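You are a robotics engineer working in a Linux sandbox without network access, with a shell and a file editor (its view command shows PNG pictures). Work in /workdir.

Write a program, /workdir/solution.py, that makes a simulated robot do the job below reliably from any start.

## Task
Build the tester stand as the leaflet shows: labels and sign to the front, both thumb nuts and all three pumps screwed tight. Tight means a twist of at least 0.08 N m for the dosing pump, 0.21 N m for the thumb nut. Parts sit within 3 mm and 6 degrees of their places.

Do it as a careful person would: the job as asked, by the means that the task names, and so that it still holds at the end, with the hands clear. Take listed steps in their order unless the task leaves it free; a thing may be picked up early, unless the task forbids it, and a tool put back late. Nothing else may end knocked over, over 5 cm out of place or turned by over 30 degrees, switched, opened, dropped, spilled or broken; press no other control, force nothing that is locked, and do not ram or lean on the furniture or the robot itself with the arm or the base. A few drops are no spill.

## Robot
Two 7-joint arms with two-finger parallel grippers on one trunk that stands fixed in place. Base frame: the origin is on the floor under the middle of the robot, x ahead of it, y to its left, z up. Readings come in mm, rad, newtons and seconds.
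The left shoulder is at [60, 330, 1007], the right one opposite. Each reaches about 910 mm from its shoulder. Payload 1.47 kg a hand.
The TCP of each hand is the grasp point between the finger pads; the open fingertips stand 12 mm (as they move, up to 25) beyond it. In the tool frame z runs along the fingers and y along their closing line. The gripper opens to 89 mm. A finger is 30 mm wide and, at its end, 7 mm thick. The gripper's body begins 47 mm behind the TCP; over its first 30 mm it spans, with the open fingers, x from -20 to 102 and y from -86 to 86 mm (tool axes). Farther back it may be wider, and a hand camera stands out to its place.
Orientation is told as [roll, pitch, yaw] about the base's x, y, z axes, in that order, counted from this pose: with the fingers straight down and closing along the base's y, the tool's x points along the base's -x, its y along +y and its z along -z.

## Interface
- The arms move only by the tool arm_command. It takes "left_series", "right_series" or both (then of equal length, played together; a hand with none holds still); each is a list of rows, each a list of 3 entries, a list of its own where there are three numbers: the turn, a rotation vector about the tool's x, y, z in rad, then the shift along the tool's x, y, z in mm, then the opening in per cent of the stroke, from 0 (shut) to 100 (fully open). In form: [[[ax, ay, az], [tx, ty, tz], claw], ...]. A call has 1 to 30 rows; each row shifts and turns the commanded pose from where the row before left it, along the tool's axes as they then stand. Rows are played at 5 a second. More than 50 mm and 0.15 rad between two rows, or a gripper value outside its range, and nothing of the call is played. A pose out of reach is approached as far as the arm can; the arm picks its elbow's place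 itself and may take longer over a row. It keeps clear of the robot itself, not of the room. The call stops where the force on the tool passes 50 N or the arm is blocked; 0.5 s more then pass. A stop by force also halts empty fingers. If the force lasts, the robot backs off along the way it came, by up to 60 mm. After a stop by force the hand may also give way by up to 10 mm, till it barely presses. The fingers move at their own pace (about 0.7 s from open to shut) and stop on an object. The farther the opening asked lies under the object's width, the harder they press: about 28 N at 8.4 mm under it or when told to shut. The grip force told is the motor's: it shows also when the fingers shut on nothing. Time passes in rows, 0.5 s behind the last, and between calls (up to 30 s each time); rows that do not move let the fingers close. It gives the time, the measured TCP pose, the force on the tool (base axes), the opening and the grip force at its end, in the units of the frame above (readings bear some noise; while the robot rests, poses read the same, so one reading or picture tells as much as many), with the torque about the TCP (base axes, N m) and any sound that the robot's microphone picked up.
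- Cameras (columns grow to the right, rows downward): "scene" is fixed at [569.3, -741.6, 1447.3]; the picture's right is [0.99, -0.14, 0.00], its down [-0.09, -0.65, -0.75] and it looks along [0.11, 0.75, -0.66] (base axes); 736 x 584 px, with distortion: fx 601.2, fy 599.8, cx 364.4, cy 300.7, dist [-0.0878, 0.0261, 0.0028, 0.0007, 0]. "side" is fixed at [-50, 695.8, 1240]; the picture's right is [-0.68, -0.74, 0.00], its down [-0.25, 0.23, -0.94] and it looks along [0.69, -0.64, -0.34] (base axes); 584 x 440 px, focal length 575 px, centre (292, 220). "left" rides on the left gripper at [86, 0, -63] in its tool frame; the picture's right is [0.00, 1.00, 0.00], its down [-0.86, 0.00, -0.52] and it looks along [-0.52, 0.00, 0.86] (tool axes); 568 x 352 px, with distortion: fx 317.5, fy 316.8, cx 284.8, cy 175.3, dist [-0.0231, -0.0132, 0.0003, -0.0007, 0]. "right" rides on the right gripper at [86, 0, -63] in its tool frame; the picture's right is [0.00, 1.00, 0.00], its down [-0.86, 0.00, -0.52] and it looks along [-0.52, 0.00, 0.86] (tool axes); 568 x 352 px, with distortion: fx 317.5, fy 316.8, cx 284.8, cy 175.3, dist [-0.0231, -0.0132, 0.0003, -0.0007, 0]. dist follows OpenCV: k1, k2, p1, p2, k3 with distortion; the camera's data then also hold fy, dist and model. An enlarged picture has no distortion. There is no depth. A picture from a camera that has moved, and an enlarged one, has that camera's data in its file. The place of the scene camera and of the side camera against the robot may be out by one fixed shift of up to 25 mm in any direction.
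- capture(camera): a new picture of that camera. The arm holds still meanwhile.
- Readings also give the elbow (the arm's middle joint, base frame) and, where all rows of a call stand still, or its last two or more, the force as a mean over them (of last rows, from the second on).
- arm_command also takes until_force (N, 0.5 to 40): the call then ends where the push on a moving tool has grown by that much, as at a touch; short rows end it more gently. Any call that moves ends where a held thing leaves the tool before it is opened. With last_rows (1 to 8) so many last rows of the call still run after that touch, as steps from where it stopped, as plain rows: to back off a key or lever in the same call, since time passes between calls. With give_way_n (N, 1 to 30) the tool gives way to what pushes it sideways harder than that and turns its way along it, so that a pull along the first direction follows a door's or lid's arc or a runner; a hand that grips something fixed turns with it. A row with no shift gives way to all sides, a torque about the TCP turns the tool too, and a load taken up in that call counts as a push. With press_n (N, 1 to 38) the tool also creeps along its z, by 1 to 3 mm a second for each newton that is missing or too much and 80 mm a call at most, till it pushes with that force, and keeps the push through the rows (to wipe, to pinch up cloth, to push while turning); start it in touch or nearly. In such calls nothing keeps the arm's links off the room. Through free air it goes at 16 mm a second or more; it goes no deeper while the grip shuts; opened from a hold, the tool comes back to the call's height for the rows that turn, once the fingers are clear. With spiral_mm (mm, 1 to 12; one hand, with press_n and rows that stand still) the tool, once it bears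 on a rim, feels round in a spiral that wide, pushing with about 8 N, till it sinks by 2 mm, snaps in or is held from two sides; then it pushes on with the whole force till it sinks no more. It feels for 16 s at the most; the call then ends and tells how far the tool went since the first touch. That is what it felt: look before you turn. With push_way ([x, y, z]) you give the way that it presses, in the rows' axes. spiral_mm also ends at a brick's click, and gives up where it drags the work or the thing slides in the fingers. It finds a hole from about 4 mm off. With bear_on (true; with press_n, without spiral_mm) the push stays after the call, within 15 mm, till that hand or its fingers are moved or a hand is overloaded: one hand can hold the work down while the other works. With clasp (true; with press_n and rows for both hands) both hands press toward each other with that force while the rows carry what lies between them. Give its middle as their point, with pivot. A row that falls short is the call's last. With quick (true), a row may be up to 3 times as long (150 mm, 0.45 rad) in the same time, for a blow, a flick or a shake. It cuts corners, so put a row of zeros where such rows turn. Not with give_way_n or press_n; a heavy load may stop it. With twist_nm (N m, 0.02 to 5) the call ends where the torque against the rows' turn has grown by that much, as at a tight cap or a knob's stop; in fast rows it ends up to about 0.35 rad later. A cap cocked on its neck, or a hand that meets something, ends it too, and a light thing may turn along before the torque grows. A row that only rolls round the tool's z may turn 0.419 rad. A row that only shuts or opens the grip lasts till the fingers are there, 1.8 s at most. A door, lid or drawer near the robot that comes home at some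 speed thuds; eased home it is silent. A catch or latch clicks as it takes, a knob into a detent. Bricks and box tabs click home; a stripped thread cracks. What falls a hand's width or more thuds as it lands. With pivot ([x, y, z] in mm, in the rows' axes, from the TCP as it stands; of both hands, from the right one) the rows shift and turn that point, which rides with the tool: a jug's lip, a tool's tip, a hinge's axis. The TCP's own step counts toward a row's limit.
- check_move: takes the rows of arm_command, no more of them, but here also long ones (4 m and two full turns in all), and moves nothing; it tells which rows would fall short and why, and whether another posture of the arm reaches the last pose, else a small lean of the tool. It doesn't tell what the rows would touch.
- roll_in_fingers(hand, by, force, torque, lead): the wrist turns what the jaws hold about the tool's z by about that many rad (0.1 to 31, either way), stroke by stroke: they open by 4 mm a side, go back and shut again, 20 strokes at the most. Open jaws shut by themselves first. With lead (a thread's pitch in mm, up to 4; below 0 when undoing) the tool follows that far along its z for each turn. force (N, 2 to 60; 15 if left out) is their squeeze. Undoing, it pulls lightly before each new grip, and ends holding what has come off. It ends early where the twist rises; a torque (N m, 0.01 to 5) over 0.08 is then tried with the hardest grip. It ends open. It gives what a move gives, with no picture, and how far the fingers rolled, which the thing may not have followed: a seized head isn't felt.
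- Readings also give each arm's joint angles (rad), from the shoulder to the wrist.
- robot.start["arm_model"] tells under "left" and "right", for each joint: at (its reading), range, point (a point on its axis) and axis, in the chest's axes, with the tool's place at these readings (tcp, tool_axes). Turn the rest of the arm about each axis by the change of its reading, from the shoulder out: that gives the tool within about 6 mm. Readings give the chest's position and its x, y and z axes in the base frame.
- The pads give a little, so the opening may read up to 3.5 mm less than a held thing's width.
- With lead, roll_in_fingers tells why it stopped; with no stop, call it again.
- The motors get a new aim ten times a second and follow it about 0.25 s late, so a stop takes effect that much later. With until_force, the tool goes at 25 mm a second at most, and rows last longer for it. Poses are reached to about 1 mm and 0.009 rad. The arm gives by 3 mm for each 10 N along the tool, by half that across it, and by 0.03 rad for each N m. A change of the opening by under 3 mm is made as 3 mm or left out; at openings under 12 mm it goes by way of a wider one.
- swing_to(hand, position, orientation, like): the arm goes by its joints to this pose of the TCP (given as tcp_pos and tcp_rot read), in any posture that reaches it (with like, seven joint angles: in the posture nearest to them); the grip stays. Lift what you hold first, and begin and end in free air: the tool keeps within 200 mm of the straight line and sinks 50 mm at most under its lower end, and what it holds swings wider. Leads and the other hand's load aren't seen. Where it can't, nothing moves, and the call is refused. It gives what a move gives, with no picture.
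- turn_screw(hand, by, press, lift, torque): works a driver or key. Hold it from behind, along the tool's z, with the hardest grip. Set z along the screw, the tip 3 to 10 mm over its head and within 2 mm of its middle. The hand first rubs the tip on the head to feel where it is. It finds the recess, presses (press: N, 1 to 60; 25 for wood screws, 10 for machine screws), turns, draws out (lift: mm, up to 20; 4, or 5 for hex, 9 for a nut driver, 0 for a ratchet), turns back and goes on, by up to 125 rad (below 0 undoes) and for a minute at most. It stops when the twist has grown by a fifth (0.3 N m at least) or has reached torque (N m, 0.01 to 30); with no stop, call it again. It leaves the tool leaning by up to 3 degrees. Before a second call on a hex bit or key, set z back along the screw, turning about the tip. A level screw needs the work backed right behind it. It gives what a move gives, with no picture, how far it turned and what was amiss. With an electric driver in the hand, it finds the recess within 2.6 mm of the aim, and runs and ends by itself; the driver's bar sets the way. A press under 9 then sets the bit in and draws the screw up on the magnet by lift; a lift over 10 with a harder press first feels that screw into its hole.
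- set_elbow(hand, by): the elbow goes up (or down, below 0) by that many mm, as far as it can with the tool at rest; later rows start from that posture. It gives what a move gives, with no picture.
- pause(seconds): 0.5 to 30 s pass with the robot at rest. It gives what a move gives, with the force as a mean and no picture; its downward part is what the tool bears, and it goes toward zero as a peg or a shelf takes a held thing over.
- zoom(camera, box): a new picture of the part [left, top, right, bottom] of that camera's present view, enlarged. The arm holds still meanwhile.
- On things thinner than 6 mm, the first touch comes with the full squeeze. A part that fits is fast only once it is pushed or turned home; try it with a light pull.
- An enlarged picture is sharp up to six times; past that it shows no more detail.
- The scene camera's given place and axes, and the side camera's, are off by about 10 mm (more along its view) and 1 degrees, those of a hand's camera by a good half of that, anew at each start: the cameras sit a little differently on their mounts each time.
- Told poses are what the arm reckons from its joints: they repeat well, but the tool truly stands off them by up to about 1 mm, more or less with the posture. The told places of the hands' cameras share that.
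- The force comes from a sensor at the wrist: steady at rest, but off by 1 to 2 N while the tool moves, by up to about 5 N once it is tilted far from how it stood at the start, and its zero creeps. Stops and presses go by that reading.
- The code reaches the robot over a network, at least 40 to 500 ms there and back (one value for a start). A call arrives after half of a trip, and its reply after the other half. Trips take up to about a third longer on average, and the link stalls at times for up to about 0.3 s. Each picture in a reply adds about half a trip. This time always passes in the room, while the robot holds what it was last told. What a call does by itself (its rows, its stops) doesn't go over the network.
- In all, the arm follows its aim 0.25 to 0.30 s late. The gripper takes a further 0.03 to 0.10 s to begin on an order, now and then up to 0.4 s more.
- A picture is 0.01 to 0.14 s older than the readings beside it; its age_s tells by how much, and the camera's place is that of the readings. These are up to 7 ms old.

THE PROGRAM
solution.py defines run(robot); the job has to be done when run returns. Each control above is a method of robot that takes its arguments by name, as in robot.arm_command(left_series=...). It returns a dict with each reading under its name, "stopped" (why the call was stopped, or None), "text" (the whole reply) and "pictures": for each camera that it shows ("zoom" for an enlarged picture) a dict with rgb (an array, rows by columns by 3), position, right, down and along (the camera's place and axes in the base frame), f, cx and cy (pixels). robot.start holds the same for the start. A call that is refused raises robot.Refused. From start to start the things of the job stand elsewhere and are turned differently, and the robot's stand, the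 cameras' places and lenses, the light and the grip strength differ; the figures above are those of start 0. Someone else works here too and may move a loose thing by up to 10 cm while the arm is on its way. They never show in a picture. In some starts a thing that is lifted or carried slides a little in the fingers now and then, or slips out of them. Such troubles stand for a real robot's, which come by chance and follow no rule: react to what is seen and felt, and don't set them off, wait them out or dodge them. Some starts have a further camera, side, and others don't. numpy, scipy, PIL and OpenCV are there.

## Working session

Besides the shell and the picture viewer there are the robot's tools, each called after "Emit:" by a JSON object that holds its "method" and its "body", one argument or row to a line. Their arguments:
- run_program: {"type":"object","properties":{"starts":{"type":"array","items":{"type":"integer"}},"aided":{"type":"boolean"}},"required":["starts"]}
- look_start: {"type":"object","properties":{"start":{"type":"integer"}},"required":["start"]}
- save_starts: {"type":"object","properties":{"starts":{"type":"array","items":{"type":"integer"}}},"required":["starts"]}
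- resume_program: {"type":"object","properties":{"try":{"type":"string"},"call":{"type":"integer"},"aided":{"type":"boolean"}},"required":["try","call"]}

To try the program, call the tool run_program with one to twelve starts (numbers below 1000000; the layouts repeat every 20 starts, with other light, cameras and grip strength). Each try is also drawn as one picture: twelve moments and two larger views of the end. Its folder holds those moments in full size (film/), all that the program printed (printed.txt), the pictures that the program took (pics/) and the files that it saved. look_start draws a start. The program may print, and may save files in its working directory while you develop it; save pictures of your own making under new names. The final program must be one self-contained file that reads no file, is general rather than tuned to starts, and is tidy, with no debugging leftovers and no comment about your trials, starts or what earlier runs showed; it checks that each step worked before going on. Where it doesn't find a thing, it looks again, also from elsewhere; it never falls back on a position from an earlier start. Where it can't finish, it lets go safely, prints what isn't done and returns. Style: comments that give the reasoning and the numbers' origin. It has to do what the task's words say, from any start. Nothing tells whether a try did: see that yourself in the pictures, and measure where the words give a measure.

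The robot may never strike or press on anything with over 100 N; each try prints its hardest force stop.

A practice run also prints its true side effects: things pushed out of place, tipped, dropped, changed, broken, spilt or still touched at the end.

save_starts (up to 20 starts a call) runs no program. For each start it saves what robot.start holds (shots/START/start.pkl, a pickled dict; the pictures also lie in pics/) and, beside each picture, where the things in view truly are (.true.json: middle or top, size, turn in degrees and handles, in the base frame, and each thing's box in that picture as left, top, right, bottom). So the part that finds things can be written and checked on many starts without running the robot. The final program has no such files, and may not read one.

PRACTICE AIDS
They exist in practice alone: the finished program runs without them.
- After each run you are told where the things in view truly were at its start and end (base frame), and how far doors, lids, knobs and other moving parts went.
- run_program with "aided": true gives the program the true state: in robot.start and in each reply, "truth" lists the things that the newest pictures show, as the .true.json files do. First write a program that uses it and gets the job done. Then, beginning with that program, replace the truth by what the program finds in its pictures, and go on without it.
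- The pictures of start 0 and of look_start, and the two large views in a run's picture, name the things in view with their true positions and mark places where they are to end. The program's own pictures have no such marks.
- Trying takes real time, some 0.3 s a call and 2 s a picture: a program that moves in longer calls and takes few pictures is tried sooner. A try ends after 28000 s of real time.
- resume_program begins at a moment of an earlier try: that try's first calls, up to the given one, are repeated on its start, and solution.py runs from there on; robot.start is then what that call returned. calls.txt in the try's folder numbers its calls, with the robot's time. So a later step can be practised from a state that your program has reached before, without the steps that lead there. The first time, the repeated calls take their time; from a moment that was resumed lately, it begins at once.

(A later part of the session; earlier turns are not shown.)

View /workdir/pics/m.png

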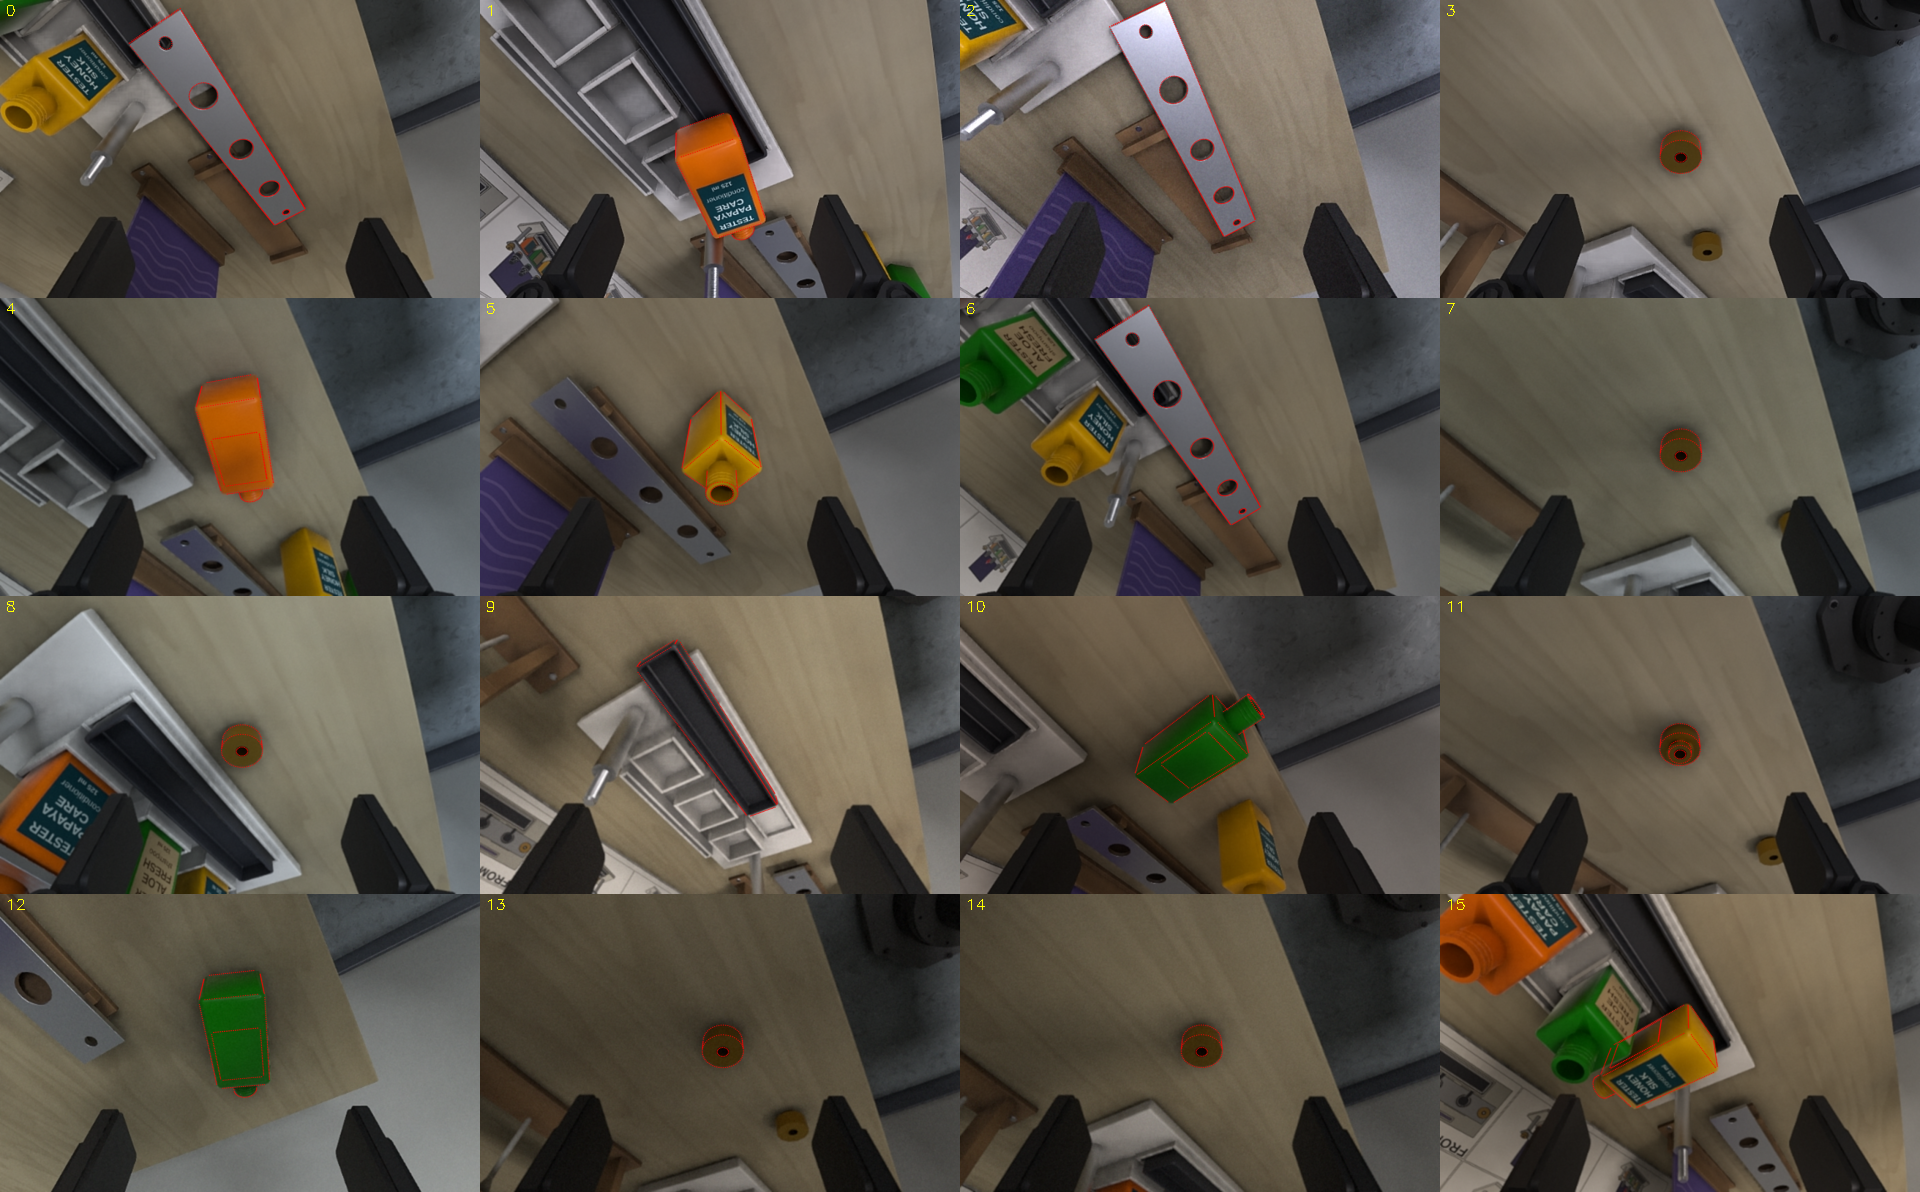

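```bash
cd /workdir; wc -l src/*.py; cat src/a_geom.py src/b_vision.py src/c_parts.py
```

```text
   91 src/a_geom.py
  386 src/b_vision.py
  277 src/c_parts.py
  199 src/d_arm.py
  262 src/e_find.py
  254 src/f_scene.py
  506 src/g_job.py
 1975 total
import functools
import math
from typing import NamedTuple

import cv2
import numpy as np
from scipy.spatial.transform import Rotation

EX, EY, EZ = np.eye(3)
DOWN = np.diag([-1.0, 1.0, -1.0])      # tool axes at roll = pitch = yaw = 0


def vec(*a):
    return np.array(a, float)


def unit(v):
    return v / (np.linalg.norm(v, axis=-1, keepdims=True) + 1e-12)


def turn(rotvec):
    return Rotation.from_rotvec(rotvec).as_matrix()


def turn_of(R):
    return Rotation.from_matrix(R).as_rotvec()


def rz(deg):
    return turn(EZ * math.radians(deg))


def rx(deg):
    return turn(EX * math.radians(deg))


def ry(deg):
    return turn(EY * math.radians(deg))


def wrap(deg, period=360.0):
    return (deg + period / 2) % period - period / 2


class Pose:
    """A rigid frame: place p (mm) and axes R (columns)."""

    def __init__(self, p=(0, 0, 0), R=None):
        self.p = np.array(p, float)
        self.R = np.eye(3) if R is None else np.array(R, float)

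    def __matmul__(self, other):
        return Pose(self.R @ other.p + self.p, self.R @ other.R)

    def __call__(self, points):
        return np.asarray(points, float) @ self.R.T + self.p

    def __repr__(self):
        return "(%.1f, %.1f, %.1f; yaw %.1f, tilt %.1f)" % (*self.p, self.yaw, self.tilt)

    @property
    def inv(self):
        return Pose(-self.R.T @ self.p, self.R.T)

    @property
    def yaw(self):
        return math.degrees(math.atan2(-self.R[0, 1], self.R[1, 1]))

    @property
    def tilt(self):
        return math.degrees(math.acos(min(1.0, abs(self.R[2, 2]))))

    def shifted(self, d):
        return Pose(self.p + d, self.R)

    def up(self, h):
        return self.shifted(EZ * h)

    def nudged(self, d):
        """Shifted by d[:3] and turned about its own origin by d[3:], both in the parent's axes."""
        return Pose(self.p + d[:3], turn(d[3:]) @ self.R)


def angle_between(a, b):
    """The turn from one pose to another, in degrees."""
    return math.degrees(np.linalg.norm(turn_of(a.R.T @ b.R)))


def hand_axes(yaw, lean=0.0):
    """Tool axes for a yaw and a lean about the closing line; a positive lean lowers the camera's side."""
    return rz(yaw) @ ry(-lean) @ DOWN


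# --------------------------------------------------------------------------------------------
# Pictures and solids
# --------------------------------------------------------------------------------------------

class Shot:
    """One picture of a hand camera, with the tool's pose and the opening when it was taken."""

    def __init__(self, picture, hand):
        self.hand, self.tool, self.width = hand, hand.pose, hand.width
        self.rgb = picture["rgb"].astype(np.float32)
        self.size = vec(self.rgb.shape[1], self.rgb.shape[0])
        self.focal = vec(picture["f"], picture.get("fy", picture["f"]))
        self.centre = vec(picture["cx"], picture["cy"])
        self.dist = np.array(picture.get("dist", np.zeros(5)), float)

    @property
    def camera(self):
        return self.tool @ self.hand.mount

    def pixels(self, points):
        """Pixels of points given in the camera's frame."""
        k1, k2, p1, p2, k3 = self.dist
        depth = np.maximum(points[..., 2], 1.0)
        x, y = points[..., 0] / depth, points[..., 1] / depth
        r2 = np.minimum(x * x + y * y, 1.5)      # the lens polynomial folds over far outside the picture
        k = 1 + r2 * (k1 + r2 * (k2 + r2 * k3))
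        bent = [x * k + 2 * p1 * x * y + p2 * (r2 + 2 * x * x), y * k + p1 * (r2 + 2 * y * y) + 2 * p2 * x * y]
        return np.stack(bent, -1) * self.focal + self.centre

    def project(self, points):
        return self.pixels(self.camera.inv(points))

    def within(self, uv, margin=2):
        return ((uv >= margin) & (uv <= self.size - 1 - margin)).all(-1)

    def rays(self, uv):
        """Unit directions (base frame) through pixels."""
        uv = np.asarray(uv, float)
        ray = np.concatenate([(uv - self.centre) / self.focal, np.ones(uv.shape[:-1] + (1,))], -1)
        for _ in range(3):
            ray[..., :2] += (uv - self.pixels(ray)) / self.focal
        return unit(ray @ self.camera.R.T)

    def on_level(self, uv, z):
        """Where the rays through pixels meet the height z."""
        ray, eye = self.rays(uv), self.camera.p
        return eye + ray * ((z - eye[2]) / np.minimum(ray[..., 2:], -1e-3))


def sample(image, uv):
    """Bilinear values of an image at an array of pixels of any shape."""
    flat = uv.reshape(-1, 2).astype(np.float32)
    padded = np.zeros((-(-max(len(flat), 1) // 1000) * 1000, 2), np.float32)
    padded[:len(flat)] = flat
    out = cv2.remap(image, padded.reshape(-1, 1000, 2), None, cv2.INTER_LINEAR, borderMode=cv2.BORDER_REPLICATE)
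    return out.reshape((-1,) + image.shape[2:])[:len(flat)].reshape(uv.shape[:-1] + image.shape[2:])


class Box:
    """A block along its model's axes. `own` is 1 where it has the model's colour, 0 for a label."""

    def __init__(self, xs, ys, zs, rounding=0.0, own=1, drawn=True):
        self.lo, self.hi = np.sort(np.array([xs, ys, zs], float), axis=1).T
        self.rounding, self.own, self.drawn = rounding, own, drawn

    def hit(self, eye, rays):
        """Distance along each ray (inf for a miss), and the upward part of the face that it meets."""
        rays = np.where(np.abs(rays) < 1e-9, 1e-9, rays)
        a, b = (self.lo - eye) / rays, (self.hi - eye) / rays
        near = np.minimum(a, b)
        t = near.max(1)
        met = (t < np.maximum(a, b).min(1)) & (t > 0)
        return np.where(met, t, np.inf), (near.argmax(1) == 2) * -np.sign(rays[:, 2])

    def distance(self, points):
        d = np.maximum(self.lo - points, points - self.hi)
        return np.linalg.norm(np.maximum(d, 0), axis=-1) + np.minimum(d.max(-1), 0)

    def edges(self, eye, step):
        """Points on the sharp edges, their tangents, and where the rounded edges appear from the eye."""
        out, r = [], self.rounding
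        for along in range(3):
            i, j = (along + 1) % 3, (along + 2) % 3
            length = self.hi[along] - self.lo[along] - 2 * r - 2
            if length < 1:
                continue
            n = max(1, round(length / step))
            for si in (-1, 1):
                for sj in (-1, 1):
                    p = np.zeros((n, 3))
                    p[:, along] = self.lo[along] + r + 1 + (np.arange(n) + 0.5) / n * length
                    p[:, i], p[:, j] = (self.hi if si > 0 else self.lo)[i], (self.hi if sj > 0 else self.lo)[j]
                    faces = int(si * (eye[i] - p[0, i]) > 0) + int(sj * (eye[j] - p[0, j]) > 0)
                    if faces == 0:
                        continue
                    tangent, corner = np.eye(3)[along], si * np.eye(3)[i] + sj * np.eye(3)[j]
                    way = unit(corner if faces == 2 else np.cross(tangent, eye - p[0]))
                    out.append((p, np.tile(tangent, (n, 1)), p + r * (way * np.sign(way @ corner) - corner)))
        return out


class Rod:
    """A cylinder along its model's z. A hole or a mouth is a very flat one with own = 0."""

    def __init__(self, x, y, radius, zs, rounding=0.0, own=1, drawn=True):
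        self.mid, self.radius, self.zs = vec(x, y, 0), radius, zs
        self.lo, self.hi = vec(x - radius, y - radius, zs[0]), vec(x + radius, y + radius, zs[1])
        self.rounding, self.own, self.drawn = rounding, own, drawn

    def hit(self, eye, rays):
        o, flat = (eye - self.mid)[:2], rays[:, :2]
        a, b = (flat * flat).sum(1) + 1e-12, flat @ o
        square = b * b - a * (o @ o - self.radius ** 2)
        root = np.sqrt(np.maximum(square, 0))
        rise = np.where(np.abs(rays[:, 2]) < 1e-9, 1e-9, rays[:, 2])
        za, zb = (self.zs[0] - eye[2]) / rise, (self.zs[1] - eye[2]) / rise
        side, cap = (-b - root) / a, np.minimum(za, zb)
        t = np.maximum(side, cap)
        met = (square > 0) & (t < np.minimum((root - b) / a, np.maximum(za, zb))) & (t > 0)
        return np.where(met, t, np.inf), (cap > side) * -np.sign(rise)

    def distance(self, points):
        d = np.stack([np.linalg.norm((points - self.mid)[..., :2], axis=-1) - self.radius,
                      np.maximum(self.zs[0] - points[..., 2], points[..., 2] - self.zs[1])], -1)
        return np.linalg.norm(np.maximum(d, 0), axis=-1) + np.minimum(d.max(-1), 0)

    def edges(self, eye, step):
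        out, r = [], self.rounding
        angles = np.linspace(0, 2 * np.pi, max(20, int(2 * np.pi * self.radius / step)), endpoint=False)
        radial = np.stack([np.cos(angles), np.sin(angles), 0 * angles], 1)
        tangent = np.cross(EZ, radial)
        height = self.zs[1] - self.zs[0]
        for z, sign in ((self.zs[1], 1), (self.zs[0], -1))[:2 if height > 1 else 1]:
            p = self.mid + radial * self.radius + EZ * z
            corner = radial + sign * EZ
            both = (((eye - p) * radial).sum(1) > 0) & (sign * (eye[2] - z) > 0)
            way = unit(np.where(both[:, None], corner, np.cross(tangent, eye - p)))
            out.append((p, tangent, p + r * (way * np.sign((way * corner).sum(1))[:, None] - corner)))
        o = (eye - self.mid)[:2]
        if np.linalg.norm(o) > self.radius + 1 and height > 2 * r + 3:
            n = max(2, round(height / step))
            zs = self.zs[0] + r + 1 + (np.arange(n) + 0.5) / n * (height - 2 * r - 2)
            for sign in (-1, 1):
                a = math.atan2(o[1], o[0]) + sign * math.acos(self.radius / np.linalg.norm(o))
                p = self.mid + self.radius * vec(math.cos(a), math.sin(a), 0) + zs[:, None] * EZ
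                out.append((p, np.tile(EZ, (n, 1)), p))
        return out


class Thing:
    """A model (solids, and a tone that is high on its colour) at a pose.

    The pose is in the robot's frame, or in that of its `holder`: a hand, or the stand's base. With
    `creases` the edges between its own faces count too: light comes from above, so tops are brighter.
    """

    shiny = False

    def __init__(self, name, solids, tone=None, pose=None, step=3.0, creases=False, holder=None):
        self.name, self.solids, self.tone, self.pose = name, solids, tone, pose
        self.step, self.creases, self.holder = step, creases, holder
        self.lo = np.min([s.lo for s in solids], 0)
        self.hi = np.max([s.hi for s in solids], 0)
        self.middle = (self.lo + self.hi) / 2
        self.corners = self.middle + (self.hi - self.lo) / 2 * grid(*[(1, 1)] * 3)

    def place(self, shot=None):
        """The pose in the robot's frame, now or when the shot was taken."""
        if self.holder is None:
            return self.pose
        return (shot.tool if shot is not None and shot.hand is self.holder else self.holder.pose) @ self.pose

    def shade(self, rgb):
        """What is higher inside the thing than outside at its edges: its tone, or the glare that bleaches metal."""
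        return self.tone(rgb) + self.shiny * np.clip((rgb[..., :2].min(-1) - 215) / 35, 0, 1)

    def hit(self, eye, rays):
        """Distance, upward part and `own` of what rays in the model's frame meet first."""
        t, up, own = np.full(len(rays), np.inf), np.zeros(len(rays)), np.zeros(len(rays))
        for solid in self.solids:
            ts, ups = solid.hit(eye, rays)
            nearer = ts < t
            t[nearer], up[nearer], own[nearer] = ts[nearer], ups[nearer], solid.own
        return t, up, own

    def distance(self, points):
        local = self.place().inv(points)
        return np.min([s.distance(local) for s in self.solids], 0)


def hidden(shot, points, others):
    """Which points (base frame) lie behind one of the other things in this shot."""
    out = np.zeros(len(points), bool)
    for other in others:
        back = other.place(shot).inv
        eye = back(shot.camera.p)
        way = back(points) - eye
        near = np.isfinite(Box(*zip(other.lo, other.hi)).hit(eye, unit(way))[0]) | \
            ((eye > other.lo) & (eye < other.hi)).all()
        if near.any():
            out[near] |= other.hit(eye, unit(way[near]))[0] < np.linalg.norm(way[near], axis=1) - 1.0
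    return out


# --------------------------------------------------------------------------------------------
# Fitting models to the edges in pictures
# --------------------------------------------------------------------------------------------

def brightness(rgb):
    return rgb.mean(-1)


class Outline:
    """The edges that a thing should show in a shot: model points, and image normals to the duller side."""

    def __init__(self, shot, thing, others, creases=True):
        self.shot, self.thing = shot, thing
        place = thing.place(shot)
        eye = place.inv(shot.camera.p)
        pieces = [e for s in thing.solids if s.drawn for e in s.edges(eye, thing.step)]
        sharp, tangent, points = (np.concatenate(a) for a in zip(*pieces))
        reach = np.linalg.norm(sharp - eye, axis=1)
        across = unit(np.cross(tangent, sharp - eye))
        # Two rays, a hair to either side of each edge, tell whether it shows and which side is which.
        (ta, upa, owna), (tb, upb, ownb) = (thing.hit(eye, unit(sharp + s * 0.15 * across - eye)) for s in (1, -1))
        shows = np.abs(np.minimum(ta, tb) - reach) < 2.0
        side = owna - ownb
        self.crease = side == 0
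        if creases and thing.creases:
            higher = np.where(np.isfinite(ta + tb) & (upa > 0), np.clip(np.minimum(tb, 1e6) - np.minimum(ta, 1e6), -9, 9), 0)
            side = np.where(self.crease, np.where(upa != upb, np.sign(upa - upb), np.fix(higher / 4)), side)
        across = across * -np.sign(side)[:, None]
        uv = shot.project(place(points))
        along = shot.project(place(points + 0.5 * tangent)) - uv
        normal = unit(along[:, ::-1] * vec(1, -1))
        normal *= np.sign(((shot.project(place(points + across)) - uv) * normal).sum(1))[:, None]
        keep = shows & (side != 0) & shot.within(uv, 4) & (shot.camera.inv(place(points))[:, 2] > 25)
        # Nor does an edge show behind another thing, or in front of one of the same colour.
        alike = [other for other in others if other.tone is thing.tone]
        for beside, beyond, things in ((-1.5, -2, others), (1.5, -2, others), (1.5, 400, alike)):
            if keep.any():
                probes = points[keep] + beside * across[keep]
                keep[keep] = ~hidden(shot, place(probes + beyond * unit(probes - eye)), things)
        self.points, self.normal, self.crease = points[keep], normal[keep], self.crease[keep]
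        self.scale = shot.focal[0] / reach[keep]        # px to a mm

    def pixels(self):
        return self.shot.project(self.thing.place(self.shot)(self.points))

    def slopes(self, uv, reach):
        """Offsets (px) along each normal, and how steeply the colour changes there in the expected way."""
< truncated lines 354-448 >
...   return outlines


def grid(*spans):
    """All combinations of (half width, step) ranges, as rows."""
    axes = [np.arange(-round(half / step), round(half / step) + 1) * step for half, step in spans]
    return np.stack(np.meshgrid(*axes, indexing="ij"), -1).reshape(-1, len(spans))


def search(shots, thing, poses, shifts, others, blur=1.3):
    """Put the thing at the best of all poses x shifts, judged by the edges that it would have there.

    The pictures are blurred by about half a step of the shifts, so that no edge falls between two.
    """
    best, best_pose = -1.0, poses[0]
    slopes = {}
    for shot in shots:
        smooth = cv2.GaussianBlur(shot.rgb, (0, 0), blur)
        layers = np.dstack([smooth, thing.shade(smooth)]).astype(np.float32) * blur
        slopes[shot] = np.gradient(layers, axis=1), np.gradient(layers, axis=0)
    for pose in poses:
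        thing.pose, total, count = pose, np.zeros(len(shifts)), 10
        for o in outlines_of([(s, thing) for s in shots], others, creases=False):
            pick = slice(None, None, len(o.points) // 150 + 1)
            place, normal = thing.place(o.shot), o.normal[pick]
            uv = o.shot.project(place(o.points[pick]) + (shifts @ (place.R @ pose.R.T).T)[:, None])
            slope = sum(sample(slopes[o.shot][k], uv) * normal[:, k, None] for k in (0, 1))
            strength = np.minimum(np.linalg.norm(slope[..., :3], axis=-1) / 16, 1) * (slope[..., 3] < 0)
            total, count = total + (strength * o.shot.within(uv)).sum(1), count + len(normal)
        if total.max() / count > best:
            best, best_pose = total.max() / count, pose.shifted(shifts[total.argmax()])
    thing.pose = best_pose
    return best


def agreement(outlines):
    """The share of the expected edge points that were found where the model has them, to 1.3 px or 0.5 mm."""
    good = [(o.weight > 0) & (np.abs(o.misfit()) < np.maximum(1.3, 0.5 * o.scale)) for o in outlines]
    return float(np.concatenate(good).mean()) if sum(map(len, good)) >= 15 else 0.0


# --------------------------------------------------------------------------------------------
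# The parts. Sizes (mm) are measured on the kit. A model has its origin in the middle of the
# face that it stands on; in the finished stand all models have x to the back and z up.
# --------------------------------------------------------------------------------------------

# Tones are logarithms, so that a change of light or a colour cast shifts the bench's tone and a
# part's by the same amount. The 10 grey levels that are added keep the grain of dark areas small.

def ratio(rgb, over, under):
    return np.log((rgb[..., over] + 10) / (rgb[..., under] + 10))


def dark(rgb):
    return -np.log(rgb.mean(-1) + 10)


def white(rgb):
    return np.log(rgb[..., 2] + 10)


def bluish(rgb):
    return ratio(rgb, 2, 1)


def green(rgb):
    return ratio(rgb, 1, 0)


def orange(rgb):
    return ratio(rgb, 0, 1)


def yellow(rgb):
    return ratio(rgb, 1, 2) - 2 * np.maximum(np.abs(ratio(rgb, 0, 1) - 0.2) - 0.25, 0)


def tip_reach(width):
    """How far the fingertips stand beyond the TCP. They swing on links of 55 mm: 12 open, 24 shut."""
    return 12 + math.sqrt(55 ** 2 - (35.5 - (88.8 - width) / 2) ** 2) - math.sqrt(55 ** 2 - 35.5 ** 2)


def dip(lean):
    """How far the lower corner of a leaning fingertip, 30 mm wide, lies under its middle."""
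    return 15 * math.sin(math.radians(abs(lean)))


def finger_solids(width):
    """Pads, fingers, their backs and the knuckles, in the tool's frame."""
    tip, solids = tip_reach(width), []
    for s in (1, -1):
        y = width / 2 + 0.17
        solids += [Box((-15.6, 13), (s * y, s * (y + 2)), (tip - 36, tip - 1.3)),
                   Box((-15, 15), (s * (y + 2), s * (y + 6.9)), (tip - 38, tip - 2.5)),
                   Box((-10, 10), (s * (y + 3), s * (y + 12)), (tip - 60, tip - 7), drawn=False),
                   Box((-17, 17), (s * (y + 2), s * (y + 20)), (tip - 75, tip - 36), drawn=False)]
    return solids


def walls(x, y, half_x, half_y, top, thickness=3.5):
    """The four walls round a pocket of the base."""
    xs, ys, zs = (x - half_x, x + half_x), (y - half_y, y + half_y), (12, top)
    long = (ys[0] - thickness, ys[1] + thickness)
    return [Box((xs[0] - thickness, xs[0]), long, zs, 0.6), Box((xs[1], xs[1] + thickness), long, zs, 0.6),
            Box(xs, (ys[0] - thickness, ys[0]), zs, 0.6), Box(xs, (ys[1], ys[1] + thickness), zs, 0.6)]


RECESS, ROW, SLOT = -41.2, 10.0, 57.1       # x of the base's recess, its row of pockets and posts, its slot
POCKETS = {"yellow": 72.0, "green": 0.0, "orange": -72.0}     # their y, in the leaflet's order of colours
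STUDS = (-126.0, 126.0)
FLOOR, SHOULDER, STUD_TOP = 14.0, 96.0, 123.0       # heights of the pockets' floors, the plate's seat, the studs
NECK_TOP = 104.0        # a bottle's height


class Part(Thing):
    """A part of the kit, with what it takes to find and to handle it."""

    contrast = (0.0, 9.0)   # how far (from, to) its colour lies above the bench's in its tone
    period = 360            # degrees after which its outline repeats
    fixture = 0.0           # height above the bench at which it is laid out
    width = 0.0             # what the opening reads while it is held
    depth = 0.0             # how far it sinks into its seat, or into the fixture that it comes in
    rim = 6.0               # height above its seat of the lowest rim that it may catch on
    play = 0.5              # degrees that it may lean while it sits there
    foot = (0, 0, 0)        # the point that enters the seat first
    sway = 2.5              # degrees that it may turn in the fingers; one picture can't tell for a small round part
    misses = 0              # how often it has missed its seat
    lost = False            # it is not where its pose says
    home = None             # where it was laid out
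    stances = [Pose()]      # how it may come to lie on a level top when it is dropped
    rests = [Pose()]        # how it may be put aside on the bench

    def body(self):
        """Points all over what has its colour."""
        return surface([s for s in self.solids if s.own], 5.0)

    @property
    def opening(self):
        """6 mm to either side: well over the cameras' error, and narrow enough between two bottles."""
        return self.width + 12

    def grip(self, tips, yaw, lean=0.0):
        """The tool's pose in the part's frame, from the point between the fingertips."""
        return Pose(tips, hand_axes(yaw, lean)) @ Pose((0, 0, -tip_reach(self.width)))

    def odd_grips(self):
        """Grips for when it lies so that none of its usual `grips` will do."""
        return []


class Thread(NamedTuple):
    """How a part is screwed on."""

    start: float        # mm above its seat at which the thread takes
    pitch: float
    tips: float         # mm above its seat at which the fingertips take it for each stroke
    facet: float        # degrees from its own yaw to where the pads lie flat on it
    symmetry: int       # degrees after which the fingers fit it again
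    lift: float         # mm that the open hand has to rise to turn back
    pace: float         # degrees to a row
    span: float         # degrees to a stroke at most
    snug: float         # N m that end a stroke: above the reading's wavering of 0.1
    enough: float       # N m that it has to hold: what the task asks, and 0.03 for the reading's error
    tight: float        # N m that it is brought to if the fingers don't slip first

    @property
    def length(self):
        """Degrees from where it takes to where it is tight."""
        return 360 * self.start / self.pitch


class Base(Part):
    contrast, period = (0.3, 9.0), 180

    def __init__(self):
        solids = [Box((-68, 68), (-145, 145), (3.3, 13.4), 1.0)]
        solids += walls(RECESS, 0, 18.7, 95.6, 20) + walls(SLOT, 0, 2.33, 80.2, 29.8)
        for y in POCKETS.values():
            solids += walls(ROW, y, 22.46, 22.46, 36)
        for y in STUDS:
            solids += [Rod(ROW, y, 7.8, (12, SHOULDER), drawn=False), Rod(ROW, y, 4, (SHOULDER, STUD_TOP), drawn=False)]
        super().__init__("base", solids, white, creases=True)


class Tray(Part):
    contrast, period, width, depth = (0.5, 9.0), 180, 2.7, 6.0

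    def __init__(self):
        super().__init__("drip tray", [Box((-18, 18), (-95, 95), (0, 18), 2.0)], dark)

    def shade(self, rgb):
        """Its own shadow is darker than its rim (about 65 grey levels), but keeps the bench's warm hue."""
        return dark(np.maximum(rgb, 75)) + 4 * ratio(rgb, 2, 0)

    def grips(self):
        """By a long wall, with the tips just above the recess's rim: there is no room beside the tray.

        The grip is off the middle toward the camera, which then sees the tray's near end.
        """
        return [self.grip((x, y * side, 8 + dip(lean)), -90 * side, lean)
                for lean in (0, -15) for y in (32, 65) for x in (-17, 17) for side in (1, -1)]

    def odd_grips(self):
        return [self.grip((x, y, 6 + dip(lean)), yaw, lean)
                for y in (0, 32, -32, 65, -65) for lean in (0, -15, 15, -30) for x in (-17, 17) for yaw in (90, -90)]


class Bottle(Part):
    contrast, period, width, depth, rim = (0.55, 9.0), 90, 42.4, 22.0, 22.0
    stances = [Pose(), Pose((0, 0, 21.4), ry(90))]

    def __init__(self, colour, tone):
        self.label = Box((-21.45, -21.4), (-16.9, 16.9), (25.6, 70.9), own=0, drawn=False)
        solids = [Box((-21.4, 21.4), (-21.4, 21.4), (0, 81.3), 2.8), Rod(0, 0, 10.45, (80, NECK_TOP)),
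                  Rod(0, 0, 7.5, (NECK_TOP, NECK_TOP + 0.05), own=0, drawn=False), self.label]
        super().__init__(colour + " bottle", solids, tone)

    def grips(self):
        return [self.grip((0, 0, 58), yaw, lean) for lean in (-16, -28, 0) for yaw in (180, 90, 270, 0)]

    def odd_grips(self):
        """A hand that leans by half a right angle takes it lying and sets it down standing."""
        return [self.grip((0, 0, z), yaw, lean) for z in (50, 68, 32)
                for lean in (45, -45, 55, -55, 35, -35, 16, 70, -70, 90, -90, -115) for yaw in (180, 90, 270, 0)]


class Plate(Part):
    contrast, period, fixture, width, shiny = (0.13, 0.65), 180, 16.0, 48.1, True
    depth, rim = STUD_TOP - SHOULDER, FLOOR + NECK_TOP - SHOULDER

    def __init__(self):
        holes = [Rod(0, y, 12.7, (5, 5.05), own=0) for y in POCKETS.values()]
        holes += [Rod(0, y, 4.8, (5, 5.05), own=0) for y in STUDS]
        super().__init__("locking plate", [Box((-23.8, 23.8), (-139.9, 139.9), (0, 5), 0.3)] + holes, bluish)

    def grips(self):
        """In the middle, the tips' lower corner 3 mm above the board of its rest."""
        return [self.grip((0, 0, -9 + dip(lean)), yaw, lean) for lean in (-12, -16, -20) for yaw in (90, -90)]

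    def odd_grips(self):
        """Flat on the bench, the pads get less than 3 mm of its edges, and only with an upright hand."""
        tips = [(-7 + dip(lean), lean) for lean in (0, -12, 12, -24, 24, -36)] + [(-2, 0), (1.1, 0)]
        return [self.grip((0, y, z), yaw, lean) for y in (0, 35, -35, 70, -70, 105, -105) for z, lean in tips for yaw in (90, -90)]


class Nut(Part):
    """Its thread takes with the hub down only."""

    contrast, period, width, depth, rim, sway, shiny = (0.45, 9.0), 0, 26.5, STUD_TOP - SHOULDER - 5, 14.0, 0.0, True
    thread = Thread(start=7.5, pitch=1.25, tips=6.5, facet=0.0, symmetry=45, lift=0.0, pace=20.0, span=360.0,
                    snug=0.2, enough=0.24, tight=0.3)
    on_edge, flipped = Pose((0, 0, 13), ry(90)), Pose((0, 0, 17), rx(180))
    stances = [Pose(), flipped, on_edge]
    rests = [Pose(), flipped] + [Pose((0, 0, 13), ry(90) @ rz(yaw)) for yaw in range(0, 360, 45)]

    def __init__(self, name):
        solids = [Rod(0, 0, 13.76, (5.2, 17)), Rod(0, 0, 7.5, (0, 5.2)),
                  Rod(0, 0, 3.75, (17, 17.05), own=0), Rod(0, 0, 3.75, (-0.05, 0), own=0)]
        super().__init__(name, solids, yellow, step=2.0)

    def grips(self):
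        return [self.grip((0, 0, 4.6), yaw) for yaw in (180, 150, 210, 120, 240, 90, 270, 60, 300, 30, 330)]

    def odd_grips(self):
        """With the pads' lower corner 6 mm off its axis, from either end.

        At -55 degrees the hand can give it a quarter turn without meeting the bench, so it is turned over in two moves.
        """
        def leaning(lean):
            return self.grip((np.sign(lean) * (15 * math.cos(math.radians(lean)) - 6), 0, 2.2 + dip(lean)), 0, lean)

        return [end @ Pose(R=rz(yaw)) @ leaning(lean)
                for lean in (0, -15, 15, -30, 30, -55) for end in (Pose(), self.flipped) for yaw in range(0, 360, 45)]


class Pump(Part):
    """Its origin is under the collar; the nozzle points along -x."""

    contrast, fixture, width, depth, sway, foot = (0.5, 9.0), 92.0, 31.0, 83.0, 0.0, (0, 0, -78)
    # The collar has a rib every 15 degrees. Taken on the crests, it rolls off them in the fingers.
    thread = Thread(start=6.0, pitch=3.0, tips=5.0, facet=7.5, symmetry=180, lift=50.0, pace=11.0, span=200.0,
                    snug=0.11, enough=0.11, tight=0.15)
    stances = [Pose((0, 0, 15.5), ry(90) @ rz(roll)) for roll in (115, -115, 60, -60, 0)]
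    rests = stances[:2]     # lying, the nozzle on the bench

    def __init__(self, name):
        solids = [Rod(0, 0, 15.5, (0, 16), 1.0), Rod(0, 0, 4.8, (15, 27.7)), Rod(0, 0, 11.7, (26.7, 38), 1.5),
                  Box((-28.4, 0), (-3.8, 3.8), (32, 38), 1.0),
                  Rod(0, 0, 5.5, (-18, 0), own=0, drawn=False), Rod(0, 0, 2, (-78, 0), own=0, drawn=False)]
        super().__init__(name, solids, dark, step=2.0)

    def grips(self):
        """By the collar, the nozzle between the fingers, the tips' lower corner 2.5 mm above the rack."""
        return [self.grip((0, 0, 2.5 + dip(lean)), yaw + self.thread.facet, lean)
                for lean in (-6, -12, -18, -24) for yaw in (180, 0)]

    def odd_grips(self):
        """Aslant or across the collar, just past its axis, wherever the nozzle leaves room for the fingers."""
        grips = [self.grip((0, 0, 6), yaw, lean) @ Pose((0, 0, 2.5))
                 for lean in (45, -45, 55, -55, 35, 70, -70, 90, -90, -115, 0, -20, 20) for yaw in np.arange(0, 360, 7.5)]
        nozzle, fingers = self.solids[3], surface(finger_solids(self.width), 3.0)
        return [grip for grip in grips if nozzle.distance(grip(fingers)).min() > 1.0]


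class Sign(Part):
    contrast, period, fixture, width, depth, play = (0.5, 9.0), 180, 6.0, 4.2, 22.0, 1.4
    foot = (0, -80, 0)      # the corner under the grip
    rests = []

    def __init__(self):
        super().__init__("sign", [Box((-2, 2), (-80, 80), (0, 190), 0.5)], bluish)

    def grips(self):
        """By the top edge. The hand leans along the edge, or the slot would be out of the arm's reach."""
        return [self.grip((0, -63, 166), 90, -50)]
```

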